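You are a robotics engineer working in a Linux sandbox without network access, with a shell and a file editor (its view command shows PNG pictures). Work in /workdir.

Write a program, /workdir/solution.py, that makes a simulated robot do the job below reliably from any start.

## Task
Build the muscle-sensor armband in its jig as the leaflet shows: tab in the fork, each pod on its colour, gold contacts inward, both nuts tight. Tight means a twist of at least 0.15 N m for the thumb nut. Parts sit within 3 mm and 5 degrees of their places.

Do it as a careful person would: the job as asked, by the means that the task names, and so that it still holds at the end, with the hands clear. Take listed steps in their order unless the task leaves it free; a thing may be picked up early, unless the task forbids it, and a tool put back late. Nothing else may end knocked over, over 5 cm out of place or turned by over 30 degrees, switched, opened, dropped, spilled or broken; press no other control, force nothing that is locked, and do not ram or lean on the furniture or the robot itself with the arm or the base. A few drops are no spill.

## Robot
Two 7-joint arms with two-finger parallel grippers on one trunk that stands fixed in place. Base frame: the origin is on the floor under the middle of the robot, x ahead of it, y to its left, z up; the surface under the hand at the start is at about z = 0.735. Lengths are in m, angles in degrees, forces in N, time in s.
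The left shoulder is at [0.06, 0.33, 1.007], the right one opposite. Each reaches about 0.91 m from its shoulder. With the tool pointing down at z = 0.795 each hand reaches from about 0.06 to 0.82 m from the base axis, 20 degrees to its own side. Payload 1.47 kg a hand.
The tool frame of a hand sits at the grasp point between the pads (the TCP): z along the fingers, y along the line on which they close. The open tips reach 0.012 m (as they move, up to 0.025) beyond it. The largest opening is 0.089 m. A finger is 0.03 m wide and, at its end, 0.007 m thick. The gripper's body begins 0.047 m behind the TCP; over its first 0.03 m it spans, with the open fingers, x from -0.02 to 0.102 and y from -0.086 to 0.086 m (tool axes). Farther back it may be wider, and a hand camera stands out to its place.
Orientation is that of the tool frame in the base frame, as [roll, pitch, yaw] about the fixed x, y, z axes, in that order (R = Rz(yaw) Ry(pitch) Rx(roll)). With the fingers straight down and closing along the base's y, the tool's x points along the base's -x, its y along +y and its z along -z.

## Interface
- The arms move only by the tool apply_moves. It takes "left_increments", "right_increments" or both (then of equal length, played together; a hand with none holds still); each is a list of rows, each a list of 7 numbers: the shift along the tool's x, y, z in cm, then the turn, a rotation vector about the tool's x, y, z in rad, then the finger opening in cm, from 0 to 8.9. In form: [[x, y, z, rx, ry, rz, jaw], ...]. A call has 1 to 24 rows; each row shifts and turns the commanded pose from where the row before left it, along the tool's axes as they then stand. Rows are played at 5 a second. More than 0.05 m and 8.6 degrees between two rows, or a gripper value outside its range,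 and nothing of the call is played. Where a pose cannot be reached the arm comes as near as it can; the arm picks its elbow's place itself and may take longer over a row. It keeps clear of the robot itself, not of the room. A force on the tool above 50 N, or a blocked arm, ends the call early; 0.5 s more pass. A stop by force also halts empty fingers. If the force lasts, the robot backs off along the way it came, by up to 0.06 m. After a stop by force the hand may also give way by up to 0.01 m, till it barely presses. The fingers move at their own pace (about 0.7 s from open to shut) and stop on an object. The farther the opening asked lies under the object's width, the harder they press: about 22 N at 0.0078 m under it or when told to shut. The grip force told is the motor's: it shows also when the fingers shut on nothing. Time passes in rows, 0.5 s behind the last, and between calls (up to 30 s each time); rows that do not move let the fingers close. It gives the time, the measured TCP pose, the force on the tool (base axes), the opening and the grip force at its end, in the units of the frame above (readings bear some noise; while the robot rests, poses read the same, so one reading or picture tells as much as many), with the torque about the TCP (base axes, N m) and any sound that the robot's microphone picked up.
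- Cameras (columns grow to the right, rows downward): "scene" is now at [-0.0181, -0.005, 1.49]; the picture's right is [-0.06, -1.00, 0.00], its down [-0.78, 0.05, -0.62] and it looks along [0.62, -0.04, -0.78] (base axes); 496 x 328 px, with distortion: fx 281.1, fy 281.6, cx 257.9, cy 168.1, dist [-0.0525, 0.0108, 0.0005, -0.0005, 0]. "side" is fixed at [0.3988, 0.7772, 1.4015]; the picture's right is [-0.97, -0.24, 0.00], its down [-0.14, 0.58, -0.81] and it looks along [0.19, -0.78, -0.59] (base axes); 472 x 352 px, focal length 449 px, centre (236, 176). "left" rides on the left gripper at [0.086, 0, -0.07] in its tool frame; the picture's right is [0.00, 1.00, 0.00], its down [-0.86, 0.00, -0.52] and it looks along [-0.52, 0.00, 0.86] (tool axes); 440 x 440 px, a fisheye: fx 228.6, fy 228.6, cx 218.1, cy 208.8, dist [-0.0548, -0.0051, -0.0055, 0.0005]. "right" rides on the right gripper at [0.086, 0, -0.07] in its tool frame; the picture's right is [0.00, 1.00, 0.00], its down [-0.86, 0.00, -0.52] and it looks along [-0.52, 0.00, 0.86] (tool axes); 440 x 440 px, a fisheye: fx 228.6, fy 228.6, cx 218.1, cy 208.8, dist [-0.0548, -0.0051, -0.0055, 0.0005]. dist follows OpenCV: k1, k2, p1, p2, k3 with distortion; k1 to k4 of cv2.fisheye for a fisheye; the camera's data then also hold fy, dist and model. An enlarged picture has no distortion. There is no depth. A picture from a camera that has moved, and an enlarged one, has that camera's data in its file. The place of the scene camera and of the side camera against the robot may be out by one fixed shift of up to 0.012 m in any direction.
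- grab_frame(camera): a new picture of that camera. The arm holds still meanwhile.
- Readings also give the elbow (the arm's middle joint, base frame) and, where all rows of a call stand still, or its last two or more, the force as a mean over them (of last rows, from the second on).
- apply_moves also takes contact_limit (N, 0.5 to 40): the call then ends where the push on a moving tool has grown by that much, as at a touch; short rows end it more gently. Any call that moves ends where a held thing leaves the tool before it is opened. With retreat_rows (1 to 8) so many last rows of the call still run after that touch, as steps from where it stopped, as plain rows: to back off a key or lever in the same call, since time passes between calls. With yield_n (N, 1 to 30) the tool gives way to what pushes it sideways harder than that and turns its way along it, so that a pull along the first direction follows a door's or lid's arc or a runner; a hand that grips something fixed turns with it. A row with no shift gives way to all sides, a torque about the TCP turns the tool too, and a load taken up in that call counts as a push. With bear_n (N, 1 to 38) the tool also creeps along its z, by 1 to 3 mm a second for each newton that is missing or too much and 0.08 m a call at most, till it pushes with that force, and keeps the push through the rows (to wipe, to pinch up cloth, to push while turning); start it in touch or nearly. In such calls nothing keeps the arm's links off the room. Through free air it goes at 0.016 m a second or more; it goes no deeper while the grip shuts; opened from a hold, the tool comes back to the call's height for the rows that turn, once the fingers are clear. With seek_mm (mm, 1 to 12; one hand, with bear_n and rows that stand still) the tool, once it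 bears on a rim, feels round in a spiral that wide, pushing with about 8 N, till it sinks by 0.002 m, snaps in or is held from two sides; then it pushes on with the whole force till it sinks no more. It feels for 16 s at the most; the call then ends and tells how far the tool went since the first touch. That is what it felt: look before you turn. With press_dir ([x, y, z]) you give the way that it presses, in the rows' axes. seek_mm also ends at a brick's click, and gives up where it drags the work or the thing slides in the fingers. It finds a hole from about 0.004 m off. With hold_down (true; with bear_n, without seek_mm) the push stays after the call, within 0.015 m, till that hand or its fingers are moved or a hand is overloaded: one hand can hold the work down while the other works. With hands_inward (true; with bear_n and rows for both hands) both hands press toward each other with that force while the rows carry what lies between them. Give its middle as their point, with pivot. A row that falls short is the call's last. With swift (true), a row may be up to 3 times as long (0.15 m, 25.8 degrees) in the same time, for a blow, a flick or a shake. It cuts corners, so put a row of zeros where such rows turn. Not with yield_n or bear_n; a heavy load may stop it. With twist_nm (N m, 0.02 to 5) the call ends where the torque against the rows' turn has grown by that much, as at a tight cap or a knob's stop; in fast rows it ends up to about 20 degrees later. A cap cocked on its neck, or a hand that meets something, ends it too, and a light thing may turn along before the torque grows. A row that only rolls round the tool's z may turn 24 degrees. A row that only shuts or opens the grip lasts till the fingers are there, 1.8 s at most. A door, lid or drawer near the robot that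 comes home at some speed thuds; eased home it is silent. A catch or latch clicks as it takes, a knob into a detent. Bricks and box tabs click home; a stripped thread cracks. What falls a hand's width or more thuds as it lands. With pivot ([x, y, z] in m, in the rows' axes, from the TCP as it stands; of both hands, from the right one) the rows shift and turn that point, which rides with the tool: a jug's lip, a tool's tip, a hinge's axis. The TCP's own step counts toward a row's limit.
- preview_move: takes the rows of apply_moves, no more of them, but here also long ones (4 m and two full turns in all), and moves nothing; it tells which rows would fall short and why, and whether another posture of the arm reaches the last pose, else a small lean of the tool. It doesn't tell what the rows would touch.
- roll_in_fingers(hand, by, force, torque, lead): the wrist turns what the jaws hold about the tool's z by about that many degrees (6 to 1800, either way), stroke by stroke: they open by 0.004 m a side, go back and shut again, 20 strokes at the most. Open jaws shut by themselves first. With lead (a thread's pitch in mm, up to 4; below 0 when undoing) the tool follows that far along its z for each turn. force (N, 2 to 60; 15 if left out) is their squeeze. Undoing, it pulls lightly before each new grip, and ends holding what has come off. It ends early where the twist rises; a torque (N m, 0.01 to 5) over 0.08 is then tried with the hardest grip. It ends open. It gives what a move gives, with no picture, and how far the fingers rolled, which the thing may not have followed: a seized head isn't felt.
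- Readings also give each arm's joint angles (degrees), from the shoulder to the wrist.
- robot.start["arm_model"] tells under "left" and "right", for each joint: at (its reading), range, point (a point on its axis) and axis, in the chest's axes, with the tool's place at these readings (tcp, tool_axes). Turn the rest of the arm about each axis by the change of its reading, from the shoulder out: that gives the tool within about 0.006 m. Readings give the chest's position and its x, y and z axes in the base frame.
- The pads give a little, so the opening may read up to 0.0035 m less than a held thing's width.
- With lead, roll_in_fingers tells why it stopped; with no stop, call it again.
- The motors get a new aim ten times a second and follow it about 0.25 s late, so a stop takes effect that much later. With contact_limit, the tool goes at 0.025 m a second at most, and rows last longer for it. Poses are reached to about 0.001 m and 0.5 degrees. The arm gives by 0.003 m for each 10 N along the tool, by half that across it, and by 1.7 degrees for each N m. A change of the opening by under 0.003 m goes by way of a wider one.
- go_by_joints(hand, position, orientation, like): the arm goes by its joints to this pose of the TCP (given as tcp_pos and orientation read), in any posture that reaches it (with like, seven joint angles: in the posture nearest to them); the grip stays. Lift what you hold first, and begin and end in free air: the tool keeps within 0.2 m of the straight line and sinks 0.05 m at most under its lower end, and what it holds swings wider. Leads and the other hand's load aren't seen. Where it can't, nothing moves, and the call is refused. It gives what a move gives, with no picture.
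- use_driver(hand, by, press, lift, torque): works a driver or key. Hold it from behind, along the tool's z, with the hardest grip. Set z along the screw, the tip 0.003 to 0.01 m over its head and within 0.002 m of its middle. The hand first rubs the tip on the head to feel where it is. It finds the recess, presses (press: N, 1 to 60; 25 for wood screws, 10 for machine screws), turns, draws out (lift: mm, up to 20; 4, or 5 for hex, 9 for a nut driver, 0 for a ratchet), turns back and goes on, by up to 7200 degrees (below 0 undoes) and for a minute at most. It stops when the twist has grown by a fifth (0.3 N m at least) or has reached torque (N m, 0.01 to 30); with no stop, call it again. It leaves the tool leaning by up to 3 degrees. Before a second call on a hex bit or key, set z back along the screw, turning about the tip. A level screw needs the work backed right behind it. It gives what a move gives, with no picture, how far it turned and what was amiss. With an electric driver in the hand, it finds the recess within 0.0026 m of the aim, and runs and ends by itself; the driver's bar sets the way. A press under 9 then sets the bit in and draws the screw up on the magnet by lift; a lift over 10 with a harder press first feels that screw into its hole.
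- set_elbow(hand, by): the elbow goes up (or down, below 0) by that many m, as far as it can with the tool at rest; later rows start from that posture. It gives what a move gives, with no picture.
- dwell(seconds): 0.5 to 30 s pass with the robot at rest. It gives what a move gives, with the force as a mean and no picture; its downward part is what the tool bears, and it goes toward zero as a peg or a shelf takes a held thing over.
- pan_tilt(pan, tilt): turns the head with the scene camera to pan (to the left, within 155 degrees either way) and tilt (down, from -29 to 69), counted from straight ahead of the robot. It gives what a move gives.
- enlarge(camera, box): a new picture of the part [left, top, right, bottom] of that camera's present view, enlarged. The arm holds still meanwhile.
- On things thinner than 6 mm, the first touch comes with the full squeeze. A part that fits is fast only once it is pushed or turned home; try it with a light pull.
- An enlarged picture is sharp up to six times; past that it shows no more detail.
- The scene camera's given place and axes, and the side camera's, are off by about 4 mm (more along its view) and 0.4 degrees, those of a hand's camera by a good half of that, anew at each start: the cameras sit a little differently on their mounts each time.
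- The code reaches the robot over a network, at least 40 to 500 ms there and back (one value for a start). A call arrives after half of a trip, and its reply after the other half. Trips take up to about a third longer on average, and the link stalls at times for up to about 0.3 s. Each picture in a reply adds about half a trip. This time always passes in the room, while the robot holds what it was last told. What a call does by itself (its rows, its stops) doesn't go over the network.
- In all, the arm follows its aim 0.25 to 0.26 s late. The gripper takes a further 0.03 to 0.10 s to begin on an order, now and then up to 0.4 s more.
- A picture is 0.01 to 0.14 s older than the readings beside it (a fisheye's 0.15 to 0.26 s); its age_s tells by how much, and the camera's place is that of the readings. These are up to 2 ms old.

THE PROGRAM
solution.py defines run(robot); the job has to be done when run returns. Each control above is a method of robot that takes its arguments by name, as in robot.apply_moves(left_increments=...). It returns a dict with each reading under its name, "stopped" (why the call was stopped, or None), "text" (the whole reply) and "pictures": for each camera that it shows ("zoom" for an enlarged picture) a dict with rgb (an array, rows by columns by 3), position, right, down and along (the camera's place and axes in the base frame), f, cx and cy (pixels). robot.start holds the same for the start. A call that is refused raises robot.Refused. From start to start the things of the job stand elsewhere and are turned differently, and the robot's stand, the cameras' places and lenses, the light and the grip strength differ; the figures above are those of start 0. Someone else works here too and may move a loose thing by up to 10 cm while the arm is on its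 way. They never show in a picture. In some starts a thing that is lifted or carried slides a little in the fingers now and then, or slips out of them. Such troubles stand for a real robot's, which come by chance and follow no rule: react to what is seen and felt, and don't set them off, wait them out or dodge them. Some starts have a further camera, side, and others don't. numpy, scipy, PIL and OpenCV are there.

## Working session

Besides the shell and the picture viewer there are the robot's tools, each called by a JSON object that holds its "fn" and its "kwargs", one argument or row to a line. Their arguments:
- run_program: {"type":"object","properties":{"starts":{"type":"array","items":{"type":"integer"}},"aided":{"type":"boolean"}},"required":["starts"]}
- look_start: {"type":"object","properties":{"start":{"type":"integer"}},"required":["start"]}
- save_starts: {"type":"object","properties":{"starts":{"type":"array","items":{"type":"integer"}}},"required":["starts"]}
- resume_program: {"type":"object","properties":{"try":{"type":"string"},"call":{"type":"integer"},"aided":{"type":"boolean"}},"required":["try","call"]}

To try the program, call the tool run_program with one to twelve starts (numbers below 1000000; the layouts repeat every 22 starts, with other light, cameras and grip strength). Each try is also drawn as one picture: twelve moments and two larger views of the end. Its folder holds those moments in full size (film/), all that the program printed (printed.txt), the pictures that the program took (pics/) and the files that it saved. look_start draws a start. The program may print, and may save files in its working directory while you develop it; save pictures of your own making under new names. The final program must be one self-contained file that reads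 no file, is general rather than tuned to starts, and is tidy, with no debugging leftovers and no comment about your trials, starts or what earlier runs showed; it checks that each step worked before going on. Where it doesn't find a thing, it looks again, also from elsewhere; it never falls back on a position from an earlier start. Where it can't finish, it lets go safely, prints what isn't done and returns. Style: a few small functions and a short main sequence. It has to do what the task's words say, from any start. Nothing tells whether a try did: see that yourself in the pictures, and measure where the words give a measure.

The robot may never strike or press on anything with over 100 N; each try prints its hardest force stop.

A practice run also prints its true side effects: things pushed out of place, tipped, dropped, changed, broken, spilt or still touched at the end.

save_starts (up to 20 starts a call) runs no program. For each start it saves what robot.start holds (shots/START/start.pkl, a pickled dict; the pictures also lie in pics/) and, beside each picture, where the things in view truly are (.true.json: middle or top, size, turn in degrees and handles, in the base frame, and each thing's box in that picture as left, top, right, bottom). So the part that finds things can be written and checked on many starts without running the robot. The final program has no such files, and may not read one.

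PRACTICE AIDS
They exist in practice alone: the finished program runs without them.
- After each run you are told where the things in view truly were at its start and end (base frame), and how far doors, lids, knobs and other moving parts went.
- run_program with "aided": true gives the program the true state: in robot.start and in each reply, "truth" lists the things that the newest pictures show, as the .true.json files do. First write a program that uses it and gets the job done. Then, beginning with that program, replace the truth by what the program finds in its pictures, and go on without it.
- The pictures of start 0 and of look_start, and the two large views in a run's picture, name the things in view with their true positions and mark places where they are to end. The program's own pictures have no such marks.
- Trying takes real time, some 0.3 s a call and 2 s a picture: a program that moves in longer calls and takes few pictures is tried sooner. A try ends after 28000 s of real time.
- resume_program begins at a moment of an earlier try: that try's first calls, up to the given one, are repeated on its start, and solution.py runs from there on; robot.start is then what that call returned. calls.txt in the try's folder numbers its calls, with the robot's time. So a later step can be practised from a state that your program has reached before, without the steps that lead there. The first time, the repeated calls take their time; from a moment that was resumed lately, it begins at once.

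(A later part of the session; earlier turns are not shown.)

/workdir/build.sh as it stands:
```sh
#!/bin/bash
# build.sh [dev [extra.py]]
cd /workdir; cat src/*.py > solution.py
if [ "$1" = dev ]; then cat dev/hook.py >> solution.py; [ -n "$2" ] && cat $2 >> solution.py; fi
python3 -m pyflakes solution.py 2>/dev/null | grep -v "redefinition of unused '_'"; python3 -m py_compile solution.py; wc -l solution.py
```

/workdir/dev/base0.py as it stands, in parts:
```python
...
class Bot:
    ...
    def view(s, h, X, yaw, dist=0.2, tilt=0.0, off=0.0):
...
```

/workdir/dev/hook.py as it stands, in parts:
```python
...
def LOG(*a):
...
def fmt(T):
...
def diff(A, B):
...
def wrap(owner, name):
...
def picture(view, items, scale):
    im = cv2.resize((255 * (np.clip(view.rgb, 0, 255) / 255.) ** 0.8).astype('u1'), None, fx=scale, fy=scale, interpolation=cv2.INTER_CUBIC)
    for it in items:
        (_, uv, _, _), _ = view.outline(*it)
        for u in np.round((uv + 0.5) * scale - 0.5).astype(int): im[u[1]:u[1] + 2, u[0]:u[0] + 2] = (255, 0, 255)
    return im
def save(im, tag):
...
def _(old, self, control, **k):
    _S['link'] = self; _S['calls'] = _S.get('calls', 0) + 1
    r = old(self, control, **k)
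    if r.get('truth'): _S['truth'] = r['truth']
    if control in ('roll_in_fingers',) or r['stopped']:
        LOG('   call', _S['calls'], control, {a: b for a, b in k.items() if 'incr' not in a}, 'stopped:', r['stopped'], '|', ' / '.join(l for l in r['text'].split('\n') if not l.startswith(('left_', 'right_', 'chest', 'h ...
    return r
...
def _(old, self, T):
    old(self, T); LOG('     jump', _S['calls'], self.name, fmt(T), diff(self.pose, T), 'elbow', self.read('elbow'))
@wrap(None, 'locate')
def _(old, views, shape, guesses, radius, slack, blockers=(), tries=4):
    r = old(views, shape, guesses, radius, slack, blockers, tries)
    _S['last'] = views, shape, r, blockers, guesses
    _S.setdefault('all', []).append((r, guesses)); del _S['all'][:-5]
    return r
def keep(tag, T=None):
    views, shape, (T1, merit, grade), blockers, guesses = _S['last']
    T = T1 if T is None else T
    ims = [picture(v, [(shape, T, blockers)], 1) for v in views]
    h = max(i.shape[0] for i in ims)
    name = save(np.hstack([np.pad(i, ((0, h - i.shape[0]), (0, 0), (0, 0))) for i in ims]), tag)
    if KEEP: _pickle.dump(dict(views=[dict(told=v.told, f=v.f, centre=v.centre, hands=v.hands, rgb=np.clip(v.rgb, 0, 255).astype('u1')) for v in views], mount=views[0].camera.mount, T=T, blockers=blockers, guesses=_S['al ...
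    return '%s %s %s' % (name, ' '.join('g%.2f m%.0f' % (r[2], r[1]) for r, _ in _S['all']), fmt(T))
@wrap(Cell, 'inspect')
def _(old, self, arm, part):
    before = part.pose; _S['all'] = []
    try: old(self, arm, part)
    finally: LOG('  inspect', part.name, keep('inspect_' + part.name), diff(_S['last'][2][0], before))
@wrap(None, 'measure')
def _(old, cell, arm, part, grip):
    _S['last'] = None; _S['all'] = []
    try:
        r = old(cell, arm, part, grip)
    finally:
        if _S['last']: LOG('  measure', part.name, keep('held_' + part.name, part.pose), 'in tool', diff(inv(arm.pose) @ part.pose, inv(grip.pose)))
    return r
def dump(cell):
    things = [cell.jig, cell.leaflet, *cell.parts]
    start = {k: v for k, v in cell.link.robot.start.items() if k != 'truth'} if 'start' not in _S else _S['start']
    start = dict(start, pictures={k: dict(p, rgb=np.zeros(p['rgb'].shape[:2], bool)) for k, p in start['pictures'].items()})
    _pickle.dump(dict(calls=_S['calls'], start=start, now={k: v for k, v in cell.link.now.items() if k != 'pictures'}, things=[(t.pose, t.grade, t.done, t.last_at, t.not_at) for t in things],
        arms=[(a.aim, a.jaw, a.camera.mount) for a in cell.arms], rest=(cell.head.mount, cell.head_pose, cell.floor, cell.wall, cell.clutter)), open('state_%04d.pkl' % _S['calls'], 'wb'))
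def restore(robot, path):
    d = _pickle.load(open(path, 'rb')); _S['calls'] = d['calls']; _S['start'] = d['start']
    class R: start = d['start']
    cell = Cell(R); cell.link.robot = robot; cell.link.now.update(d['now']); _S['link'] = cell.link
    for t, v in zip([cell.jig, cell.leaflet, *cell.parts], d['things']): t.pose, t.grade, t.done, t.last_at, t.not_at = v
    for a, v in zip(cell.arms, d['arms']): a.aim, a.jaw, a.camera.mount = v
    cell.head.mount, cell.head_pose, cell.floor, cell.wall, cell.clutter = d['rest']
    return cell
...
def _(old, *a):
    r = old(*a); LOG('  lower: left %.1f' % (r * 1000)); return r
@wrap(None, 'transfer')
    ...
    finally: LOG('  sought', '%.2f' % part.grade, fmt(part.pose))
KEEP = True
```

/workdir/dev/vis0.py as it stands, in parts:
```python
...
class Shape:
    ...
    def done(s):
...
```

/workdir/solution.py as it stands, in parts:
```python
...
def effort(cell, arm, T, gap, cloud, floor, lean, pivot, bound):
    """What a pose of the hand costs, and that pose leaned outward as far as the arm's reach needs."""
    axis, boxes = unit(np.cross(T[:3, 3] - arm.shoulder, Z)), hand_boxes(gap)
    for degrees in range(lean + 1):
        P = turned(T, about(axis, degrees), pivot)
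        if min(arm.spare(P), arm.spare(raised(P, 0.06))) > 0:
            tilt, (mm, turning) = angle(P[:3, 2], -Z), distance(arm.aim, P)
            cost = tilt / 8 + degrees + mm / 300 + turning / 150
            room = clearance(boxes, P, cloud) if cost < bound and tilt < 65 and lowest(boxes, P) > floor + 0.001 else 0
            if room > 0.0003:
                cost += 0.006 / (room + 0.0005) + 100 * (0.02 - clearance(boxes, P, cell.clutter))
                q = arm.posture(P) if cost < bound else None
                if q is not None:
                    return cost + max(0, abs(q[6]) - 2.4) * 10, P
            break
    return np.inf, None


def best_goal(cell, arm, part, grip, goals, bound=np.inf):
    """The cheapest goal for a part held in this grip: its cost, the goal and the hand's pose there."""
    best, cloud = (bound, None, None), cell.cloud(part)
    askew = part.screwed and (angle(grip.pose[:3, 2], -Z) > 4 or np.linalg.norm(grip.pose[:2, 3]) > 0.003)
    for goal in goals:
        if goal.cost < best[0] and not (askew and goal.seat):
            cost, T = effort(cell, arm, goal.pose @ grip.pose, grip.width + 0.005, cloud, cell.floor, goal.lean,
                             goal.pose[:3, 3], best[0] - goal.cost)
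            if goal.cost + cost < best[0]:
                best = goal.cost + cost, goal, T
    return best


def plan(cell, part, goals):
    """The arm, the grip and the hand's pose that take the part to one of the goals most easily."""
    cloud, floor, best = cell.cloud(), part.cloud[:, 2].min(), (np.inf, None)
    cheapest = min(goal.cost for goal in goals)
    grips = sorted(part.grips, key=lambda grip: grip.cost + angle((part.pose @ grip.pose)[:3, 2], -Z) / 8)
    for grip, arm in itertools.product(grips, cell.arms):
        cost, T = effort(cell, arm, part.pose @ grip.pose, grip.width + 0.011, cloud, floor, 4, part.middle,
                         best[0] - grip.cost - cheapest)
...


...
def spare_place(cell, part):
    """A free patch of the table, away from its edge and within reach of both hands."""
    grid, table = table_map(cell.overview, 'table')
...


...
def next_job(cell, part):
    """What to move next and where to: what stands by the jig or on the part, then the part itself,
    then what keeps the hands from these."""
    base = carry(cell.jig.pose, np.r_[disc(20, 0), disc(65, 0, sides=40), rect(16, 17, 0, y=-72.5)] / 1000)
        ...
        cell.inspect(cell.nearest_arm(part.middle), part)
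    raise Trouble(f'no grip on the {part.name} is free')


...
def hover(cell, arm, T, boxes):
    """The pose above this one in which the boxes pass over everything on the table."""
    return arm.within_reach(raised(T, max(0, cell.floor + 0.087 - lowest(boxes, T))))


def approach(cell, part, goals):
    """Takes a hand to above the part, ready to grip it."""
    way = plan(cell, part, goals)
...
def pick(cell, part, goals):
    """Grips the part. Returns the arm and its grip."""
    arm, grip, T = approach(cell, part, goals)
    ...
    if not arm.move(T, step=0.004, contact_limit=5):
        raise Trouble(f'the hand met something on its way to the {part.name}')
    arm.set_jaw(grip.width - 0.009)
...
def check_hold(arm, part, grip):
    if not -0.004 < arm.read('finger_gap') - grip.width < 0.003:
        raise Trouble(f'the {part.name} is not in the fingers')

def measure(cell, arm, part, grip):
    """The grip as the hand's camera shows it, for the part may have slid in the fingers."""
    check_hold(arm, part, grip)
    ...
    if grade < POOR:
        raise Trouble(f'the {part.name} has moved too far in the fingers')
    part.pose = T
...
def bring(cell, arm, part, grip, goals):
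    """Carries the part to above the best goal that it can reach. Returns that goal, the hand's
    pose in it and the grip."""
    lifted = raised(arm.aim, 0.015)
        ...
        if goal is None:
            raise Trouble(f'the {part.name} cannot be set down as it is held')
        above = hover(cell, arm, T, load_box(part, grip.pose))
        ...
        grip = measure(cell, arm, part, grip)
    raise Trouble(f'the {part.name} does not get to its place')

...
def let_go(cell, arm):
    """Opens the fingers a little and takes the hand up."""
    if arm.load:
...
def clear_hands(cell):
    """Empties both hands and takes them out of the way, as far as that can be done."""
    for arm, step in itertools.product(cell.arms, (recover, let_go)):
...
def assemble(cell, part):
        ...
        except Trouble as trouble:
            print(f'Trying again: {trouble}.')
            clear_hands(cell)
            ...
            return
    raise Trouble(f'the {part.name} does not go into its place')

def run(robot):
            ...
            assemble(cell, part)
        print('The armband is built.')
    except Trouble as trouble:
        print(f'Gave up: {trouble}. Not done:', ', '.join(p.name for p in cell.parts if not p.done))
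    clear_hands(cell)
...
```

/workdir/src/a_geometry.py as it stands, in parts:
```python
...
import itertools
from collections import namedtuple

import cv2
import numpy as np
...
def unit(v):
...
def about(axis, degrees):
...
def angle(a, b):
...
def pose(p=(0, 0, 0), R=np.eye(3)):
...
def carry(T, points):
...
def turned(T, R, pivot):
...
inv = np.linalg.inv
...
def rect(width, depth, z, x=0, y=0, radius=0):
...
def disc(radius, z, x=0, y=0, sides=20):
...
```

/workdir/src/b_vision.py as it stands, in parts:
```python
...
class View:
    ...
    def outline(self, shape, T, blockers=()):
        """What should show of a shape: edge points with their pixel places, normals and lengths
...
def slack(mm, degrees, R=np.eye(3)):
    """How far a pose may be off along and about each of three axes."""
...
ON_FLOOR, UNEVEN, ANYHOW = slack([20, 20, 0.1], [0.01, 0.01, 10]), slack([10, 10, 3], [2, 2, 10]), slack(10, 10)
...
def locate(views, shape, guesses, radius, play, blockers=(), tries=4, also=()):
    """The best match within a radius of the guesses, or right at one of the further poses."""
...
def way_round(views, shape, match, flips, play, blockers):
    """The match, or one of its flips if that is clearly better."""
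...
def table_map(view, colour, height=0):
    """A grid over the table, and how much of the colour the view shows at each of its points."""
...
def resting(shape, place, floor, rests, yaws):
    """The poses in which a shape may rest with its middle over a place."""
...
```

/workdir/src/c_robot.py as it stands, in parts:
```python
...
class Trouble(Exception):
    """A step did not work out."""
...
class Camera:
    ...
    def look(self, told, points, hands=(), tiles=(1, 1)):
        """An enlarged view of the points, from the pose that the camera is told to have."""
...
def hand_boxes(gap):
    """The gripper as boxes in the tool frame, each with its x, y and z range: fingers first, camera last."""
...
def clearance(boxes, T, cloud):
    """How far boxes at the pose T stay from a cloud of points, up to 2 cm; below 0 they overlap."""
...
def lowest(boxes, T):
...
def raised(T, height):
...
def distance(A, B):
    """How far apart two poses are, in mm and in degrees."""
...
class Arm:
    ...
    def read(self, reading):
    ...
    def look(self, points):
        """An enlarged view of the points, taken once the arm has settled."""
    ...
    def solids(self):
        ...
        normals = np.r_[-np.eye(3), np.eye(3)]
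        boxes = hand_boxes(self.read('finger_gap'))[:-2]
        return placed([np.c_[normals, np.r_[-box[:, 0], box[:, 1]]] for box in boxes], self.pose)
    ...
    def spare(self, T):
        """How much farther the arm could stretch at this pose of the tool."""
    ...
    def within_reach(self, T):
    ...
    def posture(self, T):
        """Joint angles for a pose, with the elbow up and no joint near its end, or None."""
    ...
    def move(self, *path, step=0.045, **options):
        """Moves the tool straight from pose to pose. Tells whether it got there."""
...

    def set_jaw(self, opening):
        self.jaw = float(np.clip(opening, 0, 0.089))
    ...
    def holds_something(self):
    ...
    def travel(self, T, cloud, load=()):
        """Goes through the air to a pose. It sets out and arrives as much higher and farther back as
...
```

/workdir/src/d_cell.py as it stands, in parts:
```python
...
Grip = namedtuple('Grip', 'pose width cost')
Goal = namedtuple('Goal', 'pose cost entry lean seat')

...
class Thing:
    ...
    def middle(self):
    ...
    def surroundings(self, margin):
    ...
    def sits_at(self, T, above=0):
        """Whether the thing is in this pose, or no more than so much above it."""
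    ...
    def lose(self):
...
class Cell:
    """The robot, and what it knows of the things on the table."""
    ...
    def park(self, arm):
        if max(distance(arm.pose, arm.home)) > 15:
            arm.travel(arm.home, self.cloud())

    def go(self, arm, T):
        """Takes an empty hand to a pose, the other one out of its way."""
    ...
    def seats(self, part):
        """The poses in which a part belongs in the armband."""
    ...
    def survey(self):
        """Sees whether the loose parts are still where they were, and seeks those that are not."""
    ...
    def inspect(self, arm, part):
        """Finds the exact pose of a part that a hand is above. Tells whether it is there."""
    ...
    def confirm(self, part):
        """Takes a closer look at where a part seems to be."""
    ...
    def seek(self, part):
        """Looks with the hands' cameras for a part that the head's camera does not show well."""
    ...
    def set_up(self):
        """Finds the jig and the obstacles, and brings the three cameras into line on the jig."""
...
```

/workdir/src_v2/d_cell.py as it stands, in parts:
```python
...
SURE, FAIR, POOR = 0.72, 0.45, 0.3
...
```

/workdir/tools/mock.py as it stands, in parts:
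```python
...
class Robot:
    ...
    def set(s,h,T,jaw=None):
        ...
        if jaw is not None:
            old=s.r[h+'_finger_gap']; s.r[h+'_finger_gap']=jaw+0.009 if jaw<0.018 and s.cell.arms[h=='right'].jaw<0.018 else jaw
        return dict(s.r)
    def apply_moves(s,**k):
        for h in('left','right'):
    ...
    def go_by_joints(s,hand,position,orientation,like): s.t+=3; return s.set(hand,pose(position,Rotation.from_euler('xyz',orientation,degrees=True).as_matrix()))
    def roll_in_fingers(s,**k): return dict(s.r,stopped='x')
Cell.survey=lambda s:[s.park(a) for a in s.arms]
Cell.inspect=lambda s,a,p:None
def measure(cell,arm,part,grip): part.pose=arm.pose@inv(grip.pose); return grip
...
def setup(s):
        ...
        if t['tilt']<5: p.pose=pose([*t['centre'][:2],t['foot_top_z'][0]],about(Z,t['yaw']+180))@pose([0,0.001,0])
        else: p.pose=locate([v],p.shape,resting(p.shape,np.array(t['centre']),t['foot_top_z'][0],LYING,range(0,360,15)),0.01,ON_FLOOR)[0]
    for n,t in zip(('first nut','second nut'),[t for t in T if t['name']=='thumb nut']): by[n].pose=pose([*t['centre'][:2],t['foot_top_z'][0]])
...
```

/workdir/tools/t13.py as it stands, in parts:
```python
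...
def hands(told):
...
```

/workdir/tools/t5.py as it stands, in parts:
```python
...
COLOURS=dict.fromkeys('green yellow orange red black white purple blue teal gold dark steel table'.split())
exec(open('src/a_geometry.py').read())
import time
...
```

```bash
cd /workdir; cat > src/e_task.py <<'EOF'


# ---------------------------------------------------------------- planning

def effort(cell, arm, T, gap, cloud, floor, lean, pivot, bound):
    """What a pose of the hand costs, and that pose leaned outward as far as the arm's reach needs."""
    axis, boxes = unit(np.cross(T[:3, 3] - arm.shoulder, Z)), hand_boxes(gap)
    for degrees in range(lean + 1):
        P = turned(T, about(axis, degrees), pivot)
        if min(arm.spare(P), arm.spare(raised(P, 0.06))) > 0:
            tilt, (mm, turning) = angle(P[:3, 2], -Z), distance(arm.aim, P)
            cost = tilt / 8 + degrees + mm / 300 + turning / 150
            room = clearance(boxes, P, cloud) if cost < bound and tilt < 65 and lowest(boxes, P) > floor + 0.001 else 0
            if room > 0.0003:
                cost += 0.006 / (room + 0.0005) + 100 * (0.02 - clearance(boxes, P, cell.clutter))
                q = arm.posture(P) if cost < bound else None
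                if q is not None and arm.posture(hover(cell, arm, P @ pose(-0.07 * Z), boxes)) is not None:
                    return cost + max(0, abs(q[6]) - 2.4) * 10, P
            break
    return np.inf, None


def best_goal(cell, arm, part, grip, goals, bound=np.inf):
    """The cheapest goal for a part held in this grip: its cost, the goal and the hand's pose there."""
    best, cloud = (bound, None, None), cell.cloud(part)
    askew = part.screwed and (angle(grip.pose[:3, 2], -Z) > 4 or np.linalg.norm(grip.pose[:2, 3]) > 0.003)
    for goal in goals:
        if goal.cost < best[0] and not (askew and goal.seat):
            cost, T = effort(cell, arm, goal.pose @ grip.pose, grip.width + 0.005, cloud, cell.floor, goal.lean,
                             goal.pose[:3, 3], best[0] - goal.cost)
            if goal.cost + cost < best[0]:
                best = goal.cost + cost, goal, T
    return best


def plan(cell, part, goals):
    """The arm, the grip and the hand's pose that take the part to one of the goals most easily."""
    cloud, floor, best = cell.cloud(), part.cloud[:, 2].min(), (np.inf, None)
    cheapest = min(goal.cost for goal in goals)
    grips = sorted(part.grips, key=lambda grip: grip.cost + angle((part.pose @ grip.pose)[:3, 2], -Z) / 8)
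    for grip, arm in itertools.product(grips, cell.arms):
        cost, T = effort(cell, arm, part.pose @ grip.pose, grip.width + 0.011, cloud, floor, 4, part.middle,
                         best[0] - grip.cost - cheapest)
        if T is not None:
            rest, goal, _ = best_goal(cell, arm, part, grip, goals, best[0] - cost - grip.cost)
            if goal is not None:
                best = grip.cost + cost + rest, (arm, grip, T)
    return best[1]


def seat_goals(cell, part):
    return [Goal(T, 0, part.lean, True) for T in cell.seats(part)]


def spare_place(cell, part):
    """A free patch of the table, away from its edge and within reach of both hands."""
    grid, table = table_map(cell.overview, 'table')
    free = np.uint8(cv2.blur(table, (3, 3)) > 0.5)
    u, v = np.round((cell.cloud(part)[:, :2] - grid[0, 0, :2]) / 0.004).astype(int).T
    free[v.clip(0, len(free) - 1), u.clip(0, free.shape[1] - 1)] = free[:, 0] = 0
    room = cv2.distanceTransform(free, cv2.DIST_L2, 5) * 0.004 - part.shape.radius
    room = np.minimum(room, np.linalg.norm(grid - cell.jig.middle, axis=2) - 0.1 - part.shape.radius)
    off = np.linalg.norm((grid[..., :2] - [0.5, cell.jig.middle[1] / 2]) * [1.5, 0.5], axis=2)
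    return grid.reshape(-1, 3)[(6 * np.minimum(room, 0.04) - off).argmax()]


def spare_goals(cell, part):
    """Poses on the spare place: upright if that can be, else with the top toward the robot. A nut is
    so low that tilted fingers may have to let it go just above the table."""
    poses = resting(part.shape, spare_place(cell, part), cell.floor, part.rests, range(0, 360, 45))
    return [Goal(raised(T, drop), 50 + 0.6 * angle(T[:3, 2], Z) + angle(T[:3, 2], -X) / 5 + 1500 * drop, 0, False)
            for drop in ((0, 0.0065, 0.011) if part.screwed else (0,)) for T in poses]


def gap_between(a, b):
    return cKDTree(a[:, :2]).query(b[::3, :2])[0].min()


def next_job(cell, part):
    """What to move next and where to: what stands by the jig or on the part, then the part itself,
    then what keeps the hands from these."""
    base = carry(cell.jig.pose, np.r_[disc(20, 0), disc(65, 0, sides=40), rect(16, 17, 0, y=-72.5)] / 1000)
    others = [p for p in cell.parts if p is not part and not p.done and p.pose is not None]
    first = [p for p in others if gap_between(base, p.cloud) < 0.025 and not (p.screwed and part.screwed)
             or gap_between(part.cloud, p.cloud) < 0.003 and p.small and p.middle[2] > part.pose[2, 3] + 0.004]
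    wanted = [*sorted(first, key=lambda p: p.middle[0]), part]
    for mover in wanted + [p for p in others if any(gap_between(w.cloud, p.cloud) < 0.05 for w in wanted)]:
        goals = seat_goals(cell, part) * (mover is part) + spare_goals(cell, mover)
        if plan(cell, mover, goals):
            return mover, goals
    cell.confirm(part)
    raise Trouble(f'no grip on the {part.name} is free')


# ---------------------------------------------------------------- handling

def hover(cell, arm, T, boxes):
    """The pose above this one in which the boxes pass over everything on the table."""
    return arm.within_reach(raised(T, max(0, cell.floor + 0.087 - lowest(boxes, T))))


def approach(cell, part, goals):
    """Takes a hand to above the part, ready to grip it."""
    way = plan(cell, part, goals)
    if way is None:
        raise Trouble(f'no grip on the {part.name} is free')
    arm, grip, T = way
    cell.go(arm, hover(cell, arm, T @ pose(-0.07 * Z), hand_boxes(grip.width)))
    arm.jaw = grip.width + 0.011
    return way


def pick(cell, part, goals):
    """Grips the part. Returns the arm and its grip."""
    arm, grip, T = approach(cell, part, goals)
    arm.move(arm.within_reach(T @ pose(-0.05 * Z)), step=0.01)
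    arm.correct()
    if not arm.move(T, step=0.004, contact_limit=5):
        raise Trouble(f'the hand met something on its way to the {part.name}')
    arm.set_jaw(grip.width - 0.009)
    arm.load = part, inv(grip.pose)
    check_hold(arm, part, grip)
    return arm, grip


def load_box(part, hand):
    points = carry(inv(hand), part.shape.cloud)
    return np.array([np.c_[points.min(0), points.max(0)]])


def check_hold(arm, part, grip):
    if not (arm.holds_something() and -0.004 < arm.read('finger_gap') - grip.width < 0.003):
        raise Trouble(f'the {part.name} is not in the fingers')


def measure(cell, arm, part, grip):
    """The grip as the hand's camera shows it, for the part may have slid in the fingers."""
    tool, shape, blockers = arm.pose, part.shape, cell.blockers(part)
    part.pose, play = tool @ inv(grip.pose), slack([4, 0.3, 4], [0.5, 3, 0.5], tool[:3, :3])
    views = [arm.look(part.surroundings(0.008))]
    guesses = [pose(slid * tool[:3, 2]) @ turned(part.pose, about(tool[:3, 1], a), carry(tool, 0.018 * Z))
               for a in range(-30, 31, 5) for slid in (0, 0.006)]
    match = locate(views, shape, guesses, 0.008, play, blockers, also=[part.pose])
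    check_hold(arm, part, grip)
    if match.grade < POOR:
        raise Trouble(f'the {part.name} has moved too far in the fingers')
    part.pose = way_round(views, shape, match, shape.flips[:1], play, blockers).pose
    return grip._replace(pose=inv(part.pose) @ tool)


def bring(cell, arm, part, grip, goals):
    """Carries the part to above the best goal that it can reach. Returns that goal, the hand's
    pose in it and the grip."""
    lifted = raised(arm.aim, 0.015)
    arm.move(lifted, hover(cell, arm, lifted, load_box(part, grip.pose)), step=0.015)
    for trip in range(5):
        check_hold(arm, part, grip)
        _, goal, T = best_goal(cell, arm, part, grip, goals)
        if goal is None:
            raise Trouble(f'the {part.name} cannot be set down as it is held')
        above = hover(cell, arm, T, load_box(part, grip.pose))
        if trip and max(distance(arm.aim, above)) < 15:
            arm.move(above)
            return goal, T, grip
        arm.travel(above, cell.cloud(part), load_box(part, grip.pose))
        grip = measure(cell, arm, part, grip)
    raise Trouble(f'the {part.name} does not get to its place')


def lower(arm, T, entry):
    """Goes down from so high above a pose to that pose, or to a touch. Tells how far it sank."""
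    start = raised(T, entry)
    if arm.move(raised(arm.aim, max(0, (start - arm.aim)[2, 3])), start, step=0.004, contact_limit=4):
        arm.correct()
        arm.move(start, raised(T, -0.002), step=0.001, contact_limit=4)
    return (start - arm.pose)[2, 3]


def push_home(arm, part, T):
    """Presses a part that has caught on its seat farther down; a nut is only put to its thread."""
    left = (arm.pose - T)[2, 3]
    if left > 0.0012:
        arm.move(raised(arm.aim, -left - 0.003), step=0.001, contact_limit=4 if part.screwed else 12)


def insert(arm, part, grip, T):
    """Feels for the seat, tap by tap where it is then most likely to be. Tells whether the part went in."""
    def catches(spot):
        return 1 / (1 + (np.linalg.norm(spots - spot, axis=1) / 0.0015) ** 6)
    spots = np.mgrid[-4:4.1:0.25, -4:4.1:0.25, :1].reshape(3, -1).T / 1000
    chance = np.exp(-(np.linalg.norm(spots, axis=1) / 0.0018) ** 2)
    for _ in range(7):
        sunk = lower(arm, pose(max(spots, key=lambda spot: chance @ catches(spot))) @ T, part.entry)
        check_hold(arm, part, grip)
        if sunk < 0.001:
            break
        if sunk > 0.0057:
            push_home(arm, part, T)
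            if part.screwed or (arm.pose - T)[2, 3] < part.entry - 0.0075:
                return True
        chance *= 1 - 0.9 * catches((arm.pose - T)[:3, 3] * [1, 1, 0])
    return False


def set_down(cell, arm, part, grip, goals):
    """Takes the held part to the best goal that it can reach, and returns that goal."""
    for _ in range(3):
        goal, T, grip = bring(cell, arm, part, grip, goals)
        if insert(arm, part, grip, T) if goal.seat else lower(arm, T, 0.008) > 0.002:
            return goal
    raise Trouble(f'the {part.name} does not go down into its place')


def tighten(arm):
    """Turns the nut between the fingers till it resists. Tells whether it did."""
    for _ in range(8):
        reason = arm.link('roll_in_fingers', hand=arm.name, by=1800, force=15, torque=0.25, lead=0.8)['stopped']
        if reason:
            break
    arm.jaw, arm.aim = arm.read('finger_gap'), arm.pose
    return 'twist' in (reason or '')


def let_go(cell, arm):
    """Opens the fingers a little and takes the hand up."""
    if arm.load:
        arm.load = None
        arm.set_jaw(arm.read('finger_gap') + 0.005)
    back = arm.within_reach(arm.aim @ pose(-0.04 * Z))
    arm.move(back, hover(cell, arm, back @ pose(-0.03 * Z), hand_boxes(arm.jaw)), step=0.015)


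def transfer(cell, part, goals):
    """Takes a part to the best of the goals, or works it home if it has caught on its seat already,
    and looks at how it then stands."""
    if not cell.inspect(approach(cell, part, goals)[0], part):
        raise Trouble(f'the {part.name} is no longer there')
    caught = [goal for goal in goals if goal.seat and part.sits_at(goal.pose, 0.007)]
    part.done = not part.screwed and any(part.sits_at(goal.pose) for goal in caught)
    if part.done:
        return
    if caught and (part.screwed or part.pushes < 2):
        arm, grip = pick(cell, part, caught)
        goal, part.pushes = caught[0], part.pushes + 1
        push_home(arm, part, goal.pose @ grip.pose)
    else:
        arm, grip = pick(cell, part, goals)
        goal, part.pushes = set_down(cell, arm, part, grip, goals), 0
    fast = goal.seat and (not part.screwed or tighten(arm))
    let_go(cell, arm)
    part.pose = goal.pose
    part.done = cell.inspect(arm, part) and fast and part.sits_at(goal.pose)


def put_away(cell, arm):
    """After trouble: puts what a hand still holds down on a free patch of the table."""
    part, held = arm.load
    if arm.holds_something():
        boxes = np.array([*hand_boxes(arm.jaw), *load_box(part, inv(held))])
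        T = pose(spare_place(cell, part) - arm.aim[:3, :3] @ held[:3, 3], arm.aim[:3, :3])
        with suppress(Trouble):
            arm.move(hover(cell, arm, arm.aim, boxes), step=0.015)
            arm.travel(hover(cell, arm, T, boxes), cell.cloud(part), boxes[-1:])
        arm.move(raised(arm.aim, cell.floor - lowest(boxes[:-1], arm.aim)), step=0.002, contact_limit=3)
    part.pose = arm.pose @ held
    part.lose()


def clear_hands(cell):
    """Empties both hands and takes them out of the way, as far as that can be done."""
    for arm in cell.arms:
        if arm.load:
            with suppress(Trouble):
                put_away(cell, arm)
        if arm.load or max(distance(arm.pose, arm.home)) > 15:
            with suppress(Trouble):
                let_go(cell, arm)
                cell.park(arm)


def assemble(cell, part):
    for _ in range(12):
        try:
            cell.survey()
            if part.grade < FAIR:
                cell.seek(part)
            transfer(cell, *next_job(cell, part))
        except Trouble as trouble:
            print(f'Trying again: {trouble}.')
            clear_hands(cell)
        if part.done:
            return
    raise Trouble(f'the {part.name} does not go into its place')


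def run(robot):
    cell = Cell(robot)
    try:
        cell.set_up()
        for part in cell.parts:
            assemble(cell, part)
        print('The armband is built.')
    except Trouble as trouble:
        print(f'Gave up: {trouble}. Not done:', ', '.join(p.name for p in cell.parts if not p.done))
    clear_hands(cell)
EOF
python3 - <<'EOF'
import re
p='src/a_geometry.py'; s=open(p).read()
s=s.replace("from collections import namedtuple\n","from collections import namedtuple\nfrom contextlib import suppress\n"); open(p,'w').write(s)
p='src/d_cell.py'; s=open(p).read()
s=s.replace("Goal = namedtuple('Goal', 'pose cost entry lean seat')","Goal = namedtuple('Goal', 'pose cost lean seat')"); open(p,'w').write(s)
p='src/c_robot.py'; s=open(p).read()
s=s.replace('''    def set_jaw(self, opening):''','''    def correct(self):
        """Has the next move make up for most of what the tool is off its aim."""
        self.aim = pose(0.7 * (self.pose - self.aim)[:3, 3]) @ self.aim

    def set_jaw(self, opening):''')
open(p,'w').write(s)
EOF
./build.sh
```

```text
1362 solution.py
```

```bash
cd /workdir; python3 - <<'EOF'
p='src/e_task.py'; s=open(p).read()
s=s.replace("""    arm.load = part, inv(grip.pose)
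    check_hold(arm, part, grip)
    return arm, grip
""","""    check_hold(arm, part, grip)
    return arm, grip
""")
s=s.replace("""    for trip in range(5):
        check_hold(arm, part, grip)
""","""    for trip in range(5):
        arm.load = part, inv(grip.pose)
        check_hold(arm, part, grip)
""")
s=s.replace("""else lower(arm, T, 0.008) > 0.002:
            return goal
""","""else lower(arm, T, 0.008) > 0.002:
            arm.load = None
            return goal
""")
s=s.replace("""    if arm.load:
        arm.load = None
        arm.set_jaw(arm.read('finger_gap') + 0.005)
""","""    if arm.read('grasp_force') > 5:
        arm.set_jaw(arm.read('finger_gap') + 0.005)
""")
s=s.replace("""    part, held = arm.load
    if arm.holds_something():""","""    (part, held), arm.load = arm.load, None
    if arm.holds_something():""")
s=s.replace("""        if arm.load or max(distance(arm.pose, arm.home)) > 15:
""","""        if max(distance(arm.pose, arm.home)) > 15:
""")
open(p,'w').write(s)

p='dev/hook.py'; s=open(p).read()
s=s.replace("(_, uv, _, _), _ = view.outline(*it)","(_, uv, _, _), _, _ = view.outline(*it)")
s=s.replace("""    old(self, T); LOG('     jump', _S['calls'], self.name, fmt(T), diff(self.pose, T), 'elbow', self.read('elbow'))""","""    r = old(self, T); LOG('     jump', _S['calls'], self.name, fmt(T), diff(self.pose, T), 'elbow', self.read('elbow'), r); return r""")
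a=s.index("@wrap(None, 'locate')"); b=s.index("def dump(cell)")
s=s[:a]+'''@wrap(None, 'locate')
def _(old, views, shape, guesses, radius, play, blockers=(), tries=4, also=()):
    r = old(views, shape, guesses, radius, play, blockers, tries, also)
    _S['last'] = views, shape, r, blockers, guesses
    _S.setdefault('all', []).append((r, guesses, list(also))); del _S['all'][:-8]
    return r
@wrap(None, 'way_round')
def _(old, views, shape, match, flips, play, blockers):
    r = old(views, shape, match, flips, play, blockers)
    if r is not match: _S['all'].append((r, None, None)); LOG('   flipped', shape.colour, '%.2f %.0f -> %.2f %.0f' % (match.grade, match.merit, r.grade, r.merit))
    _S['last'] = views, shape, r, blockers, None
    return r
def keep(tag, T=None):
    views, shape, (T1, merit, grade), blockers, guesses = _S['last']
    T = T1 if T is None else T
    ims = [picture(v, [(shape, T, blockers)], 1) for v in views]
    h = max(i.shape[0] for i in ims)
    name = save(np.hstack([np.pad(i, ((0, h - i.shape[0]), (0, 0), (0, 0))) for i in ims]), tag)
    if KEEP: _pickle.dump(dict(views=[dict(told=v.told, f=v.f, centre=v.centre, hands=v.hands, table=v.table, rgb=np.clip(v.rgb, 0, 255).astype('u1')) for v in views], mount=views[0].camera.mount, cast=views[0].camera.cast, T=T, blockers=blockers, guesses=_S['all'][0][1], also=_S['all'][0][2], tag=tag, colour=shape.colour), open(name + '.pkl', 'wb'))
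    return '%s %s %s' % (name, ' '.join('g%.2f m%.0f' % (r[2], r[1]) for r, *_ in _S['all']), fmt(T))
def true_near(part, T):
    kind = 'sensor pod' if 'pod' in part.name and 'ring' not in part.name else 'thumb nut' if 'nut' in part.name else part.name
    m = carry(T, part.shape.middle); c = [t for t in _S['truth'] if t.get('name') == kind and 'centre' in t]
    if not c: return ''
    t = min(c, key=lambda t: np.linalg.norm(np.array(t['centre']) - m))
    return 'truth-mid %s tilt %s yaw %s' % ((np.array(t['centre']) - m) * 1000, t.get('tilt'), t.get('yaw'))
@wrap(Cell, 'inspect')
def _(old, self, arm, part):
    before = part.pose; _S['all'] = []; t = _time.time()
    r = old(self, arm, part)
    LOG('  inspect', part.name, r, keep('inspect_' + part.name), diff(_S['last'][2][0], before), true_near(part, _S['last'][2][0]), 'real %.0f' % (_time.time() - t))
    return r
@wrap(None, 'measure')
def _(old, cell, arm, part, grip):
    _S['last'] = None; _S['all'] = []
    try:
        r = old(cell, arm, part, grip)
    finally:
        if _S['last']: LOG('  measure', part.name, keep('held_' + part.name), 'in tool', diff(inv(arm.pose) @ _S['last'][2][0], inv(grip.pose)), true_near(part, _S['last'][2][0]))
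    return r
'''+s[b:]
s=s.replace("things=[(t.pose, t.grade, t.done, t.last_at, t.not_at) for t in things],","things=[(t.pose, t.grade, t.done, t.last_at, t.not_at, t.pushes) for t in things], casts=[c.cast for c in (cell.head, *(a.camera for a in cell.arms))],")
s=s.replace("t.pose, t.grade, t.done, t.last_at, t.not_at = v","t.pose, t.grade, t.done, t.last_at, t.not_at, t.pushes = (*v, 0)[:6]\n    for c, v in zip((cell.head, *(a.camera for a in cell.arms)), d.get('casts', ())): c.cast = v")
s=s.replace("LOG('  lower: left %.1f' % (r * 1000))","LOG('  lower: sunk %.1f left %.1f' % (r * 1000, (a[2] - r) * 1000), diff(a[0].pose, a[1]))")
s=s.replace("KEEP = True","""@wrap(None, 'push_home')
def _(old, arm, part, T):
    old(arm, part, T); LOG('  pushed: left %.1f' % ((arm.pose - T)[2, 3] * 1000))
@wrap(None, 'clear_hands')
def _(old, cell):
    import sys; e = sys.exc_info()[1]
    LOG('CLEAR', e); old(cell)
KEEP = True""")
open(p,'w').write(s)

p='tools/mock.py'; s=open(p).read()
s=s.replace("Cell.inspect=lambda s,a,p:None","Cell.inspect=lambda s,a,p:True").replace("LYING","POD_RESTS[1:]").replace("0.01,ON_FLOOR)[0]","0.01,ON_FLOOR).pose").replace("stopped='x'","stopped='twist'")
s=s.replace("else jaw\n","else jaw\n            s.r[h+'_grasp_force']=20*(s.r[h+'_finger_gap']>jaw+0.001)\n")
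open(p,'w').write(s)
EOF
./build.sh dev; export OMP_NUM_THREADS=1; (time python3 tools/mock.py 0 1 2 > v/mock_a.txt 2>&1) 2>&1 | grep real & (time python3 tools/mock.py 3 4 5 > v/mock_b.txt 2>&1) 2>&1 | grep real; wait; cat v/mock_a.txt v/mock_b.txt
```

```text
1515 solution.py
real	8m27.962s
real	8m35.089s
wall -0.55 clutter 2275
start 0 [0.654 0.001 0.735] [27, 27]
  purple pod  [ 0.606 -0.009] -> [0.446 0.082] right w26 gtilt 0 tilt 0 c0.0  1.3s
  yellow pod  [0.725 0.03 ] -> [ 0.414 -0.034] right w17 gtilt 15 tilt 15 c0.0  1.9s
  pod ring    [0.56  0.157] -> SEAT right w18 gtilt 0 tilt 0 c0.0  0.7s
  green pod   [0.697 0.246] -> SEAT left  w17 gtilt 0 tilt 0 c0.0  3.7s
  yellow pod  [ 0.414 -0.034] -> SEAT left  w17 gtilt 0 tilt 0 c0.0  2.7s
  orange pod  [ 0.585 -0.197] -> SEAT right w17 gtilt 0 tilt 0 c1.3  1.2s
  red pod     [0.829 0.367] -> SEAT left  w17 gtilt 15 tilt 15 c1.2  1.3s
  black pod   [ 0.532 -0.028] -> SEAT right w17 gtilt 0 tilt 0 c0.0  0.9s
  white pod   [0.68  0.351] -> SEAT left  w17 gtilt 0 tilt 0 c0.0  2.4s
  purple pod  [0.446 0.082] -> SEAT right w17 gtilt 0 tilt 0 c0.0  2.2s
  blue pod    [0.483 0.005] -> SEAT right w17 gtilt 0 tilt 0 c0.0  2.2s
  top ring    [ 0.479 -0.154] -> SEAT right w18 gtilt 0 tilt 0 c0.0  0.9s
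  first nut   [ 0.668 -0.151] -> SEAT right w22 gtilt 0 tilt 0 c0.0  6.8s
  second nut  [ 0.517 -0.354] -> SEAT right w22 gtilt 0 tilt 0 c0.0  6.3s
time 418.9999999999924
wall -0.546 clutter 1290
start 1 [0.704 0.1   0.735] [27, 15]
  yellow pod  [0.641 0.155] -> [0.49 0.13] left  w17 gtilt 0 tilt 0 c0.0  1.1s
  purple pod  [0.687 0.054] -> [ 0.474 -0.054] left  w26 gtilt 0 tilt 0 c0.0  1.1s
  pod ring    [0.653 0.338] -> SEAT left  w18 gtilt 0 tilt 0 c0.0  0.7s
  green pod   [0.803 0.02 ] -> [0.498 0.206] left  w17 gtilt 30 tilt 30 c0.0  2.7s
  green pod   [0.498 0.206] -> SEAT left  w17 gtilt 0 tilt 0 c0.0  3.3s
  yellow pod  [0.49 0.13] -> SEAT left  w17 gtilt 0 tilt 0 c0.0  5.2s
  orange pod  [ 0.42  -0.126] -> SEAT left  w17 gtilt 0 tilt 0 c0.0  6.1s
  red pod     [ 0.716 -0.053] -> [0.49 0.13] right w17 gtilt 0 tilt 0 c0.0  6.4s
  red pod     [0.49 0.13] -> SEAT left  w17 gtilt 0 tilt 0 c1.3  4.3s
  black pod   [ 0.545 -0.104] -> SEAT left  w17 gtilt 0 tilt 0 c0.0  0.7s
  white pod   [0.572 0.142] -> SEAT left  w17 gtilt 0 tilt 0 c0.0  2.1s
  purple pod  [ 0.474 -0.054] -> SEAT left  w17 gtilt 0 tilt 0 c0.0  1.5s
  blue pod    [0.527 0.009] -> SEAT left  w17 gtilt 0 tilt 0 c0.0  2.2s
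  top ring    [ 0.722 -0.279] -> SEAT right w18 gtilt 15 tilt 15 c3.0  1.1s
  first nut   [0.517 0.056] -> SEAT left  w22 gtilt 0 tilt 0 c0.0  6.3s
  second nut  [0.574 0.054] -> SEAT left  w22 gtilt 0 tilt 0 c0.0  4.6s
time 497.29999999999063
wall -0.44599999999999995 clutter 2835
start 2 [0.654 0.201 0.735] [34, 16]
  green pod   [0.627 0.177] -> [0.486 0.254] left  w26 gtilt 0 tilt 0 c0.0  0.9s
  black pod   [0.703 0.165] -> [0.562 0.034] left  w17 gtilt 0 tilt 0 c0.0  1.3s
  pod ring    [0.6   0.459] -> SEAT left  w18 gtilt 0 tilt 0 c0.0  0.4s
  green pod   [0.486 0.254] -> SEAT left  w17 gtilt 0 tilt 0 c0.0  0.9s
  yellow pod  [ 0.822 -0.043] -> SEAT left  w17 gtilt 30 tilt 34 c4.0  3.2s
  orange pod  [ 0.652 -0.073] -> SEAT left  w17 gtilt 0 tilt 1 c0.0  2.8s
  red pod     [0.626 0.322] -> SEAT left  w17 gtilt 0 tilt 0 c0.0  1.7s
  black pod   [0.562 0.034] -> SEAT left  w17 gtilt 0 tilt 0 c0.0  1.2s
  white pod   [0.763 0.545] -> SEAT left  w17 gtilt 0 tilt 4 c0.0  3.2s
  purple pod  [0.889 0.476] -> [0.486 0.254] left  w17 gtilt 45 tilt 45 c1.2  2.1s
  purple pod  [0.486 0.254] -> SEAT left  w17 gtilt 0 tilt 0 c0.0  1.6s
  blue pod    [ 0.476 -0.023] -> SEAT left  w17 gtilt 0 tilt 0 c0.0  2.6s
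  top ring    [0.461 0.124] -> SEAT left  w18 gtilt 0 tilt 0 c0.0  1.2s
  first nut   [ 0.474 -0.082] -> SEAT left  w22 gtilt 0 tilt 0 c0.0  6.6s
  second nut  [ 0.665 -0.185] -> [0.534 0.03 ] right w22 gtilt 0 tilt 0 c0.0  11.0s
  second nut  [0.534 0.03 ] -> SEAT left  w22 gtilt 0 tilt 0 c0.0  4.5s
time 467.49999999999073
wall -0.546 clutter 1665
start 3 [0.654 0.1   0.735] [32, 23]
  white pod   [0.578 0.034] -> [0.486 0.126] left  w17 gtilt 0 tilt 0 c0.0  1.0s
  yellow pod  [0.732 0.068] -> [0.486 0.202] left  w17 gtilt 0 tilt 2 c0.0  1.7s
  pod ring    [0.609 0.303] -> SEAT left  w18 gtilt 0 tilt 0 c0.0  0.7s
  green pod   [0.566 0.485] -> SEAT left  w17 gtilt 0 tilt 0 c0.0  1.5s
  yellow pod  [0.486 0.202] -> SEAT left  w17 gtilt 0 tilt 0 c0.0  1.7s
  orange pod  [ 0.637 -0.301] -> SEAT right w17 gtilt 15 tilt 15 c1.3  3.9s
  red pod     [0.775 0.125] -> [0.486 0.202] left  w26 gtilt 15 tilt 15 c0.0  2.6s
  red pod     [0.486 0.202] -> SEAT left  w17 gtilt 0 tilt 0 c0.0  2.1s
  black pod   [0.47  0.043] -> SEAT left  w17 gtilt 0 tilt 0 c0.0  0.9s
  white pod   [0.486 0.126] -> SEAT left  w17 gtilt 0 tilt 0 c0.0  2.1s
  purple pod  [0.496 0.299] -> SEAT left  w17 gtilt 0 tilt 0 c0.0  2.0s
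  blue pod    [ 0.433 -0.006] -> SEAT left  w17 gtilt 0 tilt 0 c0.0  2.4s
  top ring    [ 0.496 -0.122] -> SEAT right w18 gtilt 0 tilt 0 c0.0  0.9s
  first nut   [ 0.605 -0.061] -> SEAT right w22 gtilt 0 tilt 0 c0.0  7.2s
  second nut  [ 0.77  -0.248] -> [0.498 0.11 ] right w22 gtilt 0 tilt 0 c0.0  6.1s
  second nut  [0.498 0.11 ] -> SEAT left  w22 gtilt 0 tilt 0 c0.0  5.7s
time 469.29999999999075
wall -0.546 clutter 1665
start 4 [0.654 0.1   0.735] [31, 23]
  yellow pod  [0.56 0.07] -> [0.486 0.05 ] right w17 gtilt 0 tilt 0 c0.0  0.8s
  white pod   [0.692 0.104] -> [ 0.498 -0.03 ] left  w26 gtilt 0 tilt 0 c0.0  1.5s
  pod ring    [0.63  0.285] -> SEAT left  w18 gtilt 0 tilt 0 c0.0  0.4s
  green pod   [0.703 0.495] -> SEAT left  w17 gtilt 0 tilt 0 c0.0  1.5s
  yellow pod  [0.486 0.05 ] -> SEAT left  w17 gtilt 0 tilt 0 c0.0  2.3s
  orange pod  [ 0.631 -0.291] -> SEAT right w17 gtilt 15 tilt 15 c1.3  3.4s
  red pod     [0.765 0.002] -> [0.486 0.05 ] left  w26 gtilt 15 tilt 15 c0.0  4.3s
  red pod     [0.486 0.05 ] -> SEAT left  w17 gtilt 0 tilt 0 c0.0  2.9s
  black pod   [ 0.605 -0.354] -> SEAT right w17 gtilt 0 tilt 0 c0.0  0.9s
  white pod   [ 0.498 -0.03 ] -> SEAT right w17 gtilt 0 tilt 0 c0.0  1.4s
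  purple pod  [0.499 0.203] -> SEAT left  w17 gtilt 0 tilt 0 c0.0  1.1s
  blue pod    [ 0.473 -0.256] -> SEAT left  w17 gtilt 0 tilt 0 c0.0  2.4s
  top ring    [ 0.641 -0.061] -> SEAT right w18 gtilt 0 tilt 0 c0.0  0.6s
  first nut   [ 0.813 -0.261] -> [0.498 0.05 ] right w22 gtilt 15 tilt 15 c3.0  4.3s
  first nut   [0.498 0.05 ] -> SEAT left  w22 gtilt 0 tilt 0 c0.0  6.3s
  second nut  [ 0.474 -0.123] -> SEAT left  w22 gtilt 0 tilt 0 c0.0  5.2s
time 473.29999999999086
wall -0.546 clutter 1665
start 5 [0.654 0.1   0.735] [32, 23]
  blue pod    [0.702 0.153] -> [0.486 0.01 ] left  w17 gtilt 0 tilt 0 c0.0  1.4s
  black pod   [0.705 0.048] -> [0.478 0.162] left  w26 gtilt 45 tilt 45 c4.0  1.8s
  pod ring    [0.59  0.266] -> SEAT left  w18 gtilt 0 tilt 0 c0.0  0.7s
  green pod   [0.812 0.383] -> SEAT left  w17 gtilt 15 tilt 15 c0.0  1.0s
  yellow pod  [ 0.523 -0.122] -> SEAT left  w17 gtilt 0 tilt 0 c0.0  2.9s
  orange pod  [ 0.442 -0.271] -> SEAT left  w17 gtilt 0 tilt 0 c0.0  2.4s
  red pod     [0.56 0.15] -> SEAT left  w17 gtilt 0 tilt 0 c0.0  2.6s
  black pod   [0.478 0.162] -> SEAT left  w17 gtilt 0 tilt 0 c0.0  1.1s
  white pod   [0.744 0.203] -> SEAT left  w17 gtilt 0 tilt 0 c0.0  1.7s
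  purple pod  [ 0.577 -0.015] -> SEAT left  w17 gtilt 0 tilt 0 c0.0  2.5s
  blue pod    [0.486 0.01 ] -> SEAT left  w17 gtilt 0 tilt 0 c0.0  2.0s
  top ring    [ 0.636 -0.261] -> SEAT right w18 gtilt 0 tilt 0 c0.0  0.6s
  first nut   [0.505 0.088] -> SEAT left  w22 gtilt 0 tilt 0 c0.0  7.1s
  second nut  [ 0.667 -0.148] -> [0.498 0.03 ] right w22 gtilt 0 tilt 0 c0.0  9.7s
  second nut  [0.498 0.03 ] -> SEAT left  w22 gtilt 0 tilt 0 c0.0  5.4s
time 449.2999999999915
```

```bash
cd /workdir; ./build.sh dev
```

```text
1515 solution.py
```

{"fn": "run_program", "kwargs": {
  "starts": [1,3],
  "aided": true
}}

```text
start 1: the program ran to its end; ended at 1854 s after 661 calls; force stops 0; side effects: none; picture: runs/016_start1/film.png
truly, at the start (base frame, m): pod ring middle [0.66, 0.335, 0.768], turned 59.0 degrees; top ring middle [0.723, -0.279, 0.74], turned 141.0 degrees; sensor pod middle [0.717, -0.054, 0.762], turned -149.0 degrees; sensor pod middle [0.419, -0.125, 0.762], turned 43.0 degrees; sensor pod middle [0.641, 0.156, 0.77], turned -2.0 degrees; sensor pod middle [0.804, 0.021, 0.762], turned -35.0 degrees; sensor pod middle [0.526, 0.009, 0.762], turned 75.0 degrees; sensor pod middle [0.688, 0.054, 0.77], turned -116.0 degrees; sensor pod middle [0.571, 0.142, 0.762], turned 102.0 degrees; sensor pod middle [0.544, -0.103, 0.762], turned 57.0 degrees; thumb nut middle [0.517, 0.056, 0.742], turned -177.0 degrees; thumb nut middle [0.574, 0.054, 0.742], turned 59.0 degrees
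truly, at the end (base frame, m): pod ring middle [0.697, 0.1, 0.776], turned -90.0 degrees; top ring middle [0.704, 0.101, 0.794], turned -90.0 degrees; sensor pod middle [0.736, 0.059, 0.771], turned 36.0 degrees; sensor pod middle [0.754, 0.085, 0.771], turned 73.0 degrees; sensor pod middle [0.754, 0.117, 0.771], turned 109.0 degrees; sensor pod middle [0.735, 0.143, 0.771], turned 145.0 degrees; sensor pod middle [0.674, 0.143, 0.771], turned -144.0 degrees; sensor pod middle [0.655, 0.116, 0.771], turned -108.0 degrees; sensor pod middle [0.655, 0.084, 0.771], turned -72.0 degrees; sensor pod middle [0.674, 0.058, 0.771], turned -36.0 degrees; thumb nut middle [0.704, 0.154, 0.806], turned 162.0 degrees; thumb nut middle [0.705, 0.048, 0.806], turned 24.0 degrees
The armband is built.

start 3: the program ran to its end; ended at 4235 s after 1219 calls; force stops 0; side effects: ab orange is still touched; picture: runs/016_start3/film.png
truly, at the start (base frame, m): pod ring middle [0.609, 0.295, 0.768], turned 0.0 degrees; top ring middle [0.496, -0.122, 0.74], turned -90.0 degrees; sensor pod middle [0.774, 0.125, 0.762], turned 78.0 degrees; sensor pod middle [0.638, -0.3, 0.762], turned -44.0 degrees; sensor pod middle [0.732, 0.069, 0.77], turned 17.0 degrees; sensor pod middle [0.567, 0.484, 0.762], turned -142.0 degrees; sensor pod middle [0.434, -0.006, 0.762], turned -71.0 degrees; sensor pod middle [0.496, 0.3, 0.762], turned 28.0 degrees; sensor pod middle [0.578, 0.033, 0.77], turned 158.0 degrees; sensor pod middle [0.471, 0.043, 0.762], turned -98.0 degrees; thumb nut middle [0.605, -0.061, 0.742], turned -54.0 degrees; thumb nut middle [0.77, -0.248, 0.742], turned 73.0 degrees; headphones middle [0.905, -0.44, 0.772], turned -80.0 degrees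; insulating tape middle [0.955, -0.3, 0.744], turned -90.0 degrees
truly, at the end (base frame, m): pod ring middle [0.647, 0.101, 0.776], turned -89.0 degrees; top ring middle [0.496, -0.122, 0.74], turned -90.0 degrees; sensor pod middle [0.774, 0.125, 0.762], turned 78.0 degrees; sensor pod middle [0.273, 0.451, 0.977], turned 0.0 degrees; sensor pod middle [0.705, 0.117, 0.771], turned 109.0 degrees; sensor pod middle [0.685, 0.143, 0.771], turned 145.0 degrees; sensor pod middle [0.434, -0.006, 0.762], turned -71.0 degrees; sensor pod middle [0.496, 0.3, 0.762], turned 28.0 degrees; sensor pod middle [0.578, 0.033, 0.77], turned 158.0 degrees; sensor pod middle [0.471, 0.043, 0.762], turned -98.0 degrees; thumb nut middle [0.605, -0.061, 0.742], turned -54.0 degrees; thumb nut middle [0.77, -0.248, 0.742], turned 73.0 degrees
Trying again: the white pod is no longer there.
Trying again: the yellow pod does not go down into its place.
Trying again: the yellow pod cannot be set down as it is held.
Trying again: the yellow pod does not go down into its place.
Trying again: the orange pod does not go down into its place.
Trying again: the orange pod does not get to its place.
Trying again: the orange pod does not go down into its place.
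Trying again: the orange pod cannot be set down as it is held.
Trying again: the orange pod does not go down into its place.
Trying again: the orange pod does not go down into its place.
Trying again: the orange pod does not go down into its place.
Trying again: the orange pod is not to be found.
Trying again: the orange pod is not to be found.
Trying again: the orange pod is not to be found.
Trying again: the orange pod is not to be found.
Trying again: the orange pod is not to be found.
Gave up: the orange pod does not go into its place. Not done: orange pod, red pod, black pod, white pod, purple pod, blue pod, top ring, first nut, second nut
```

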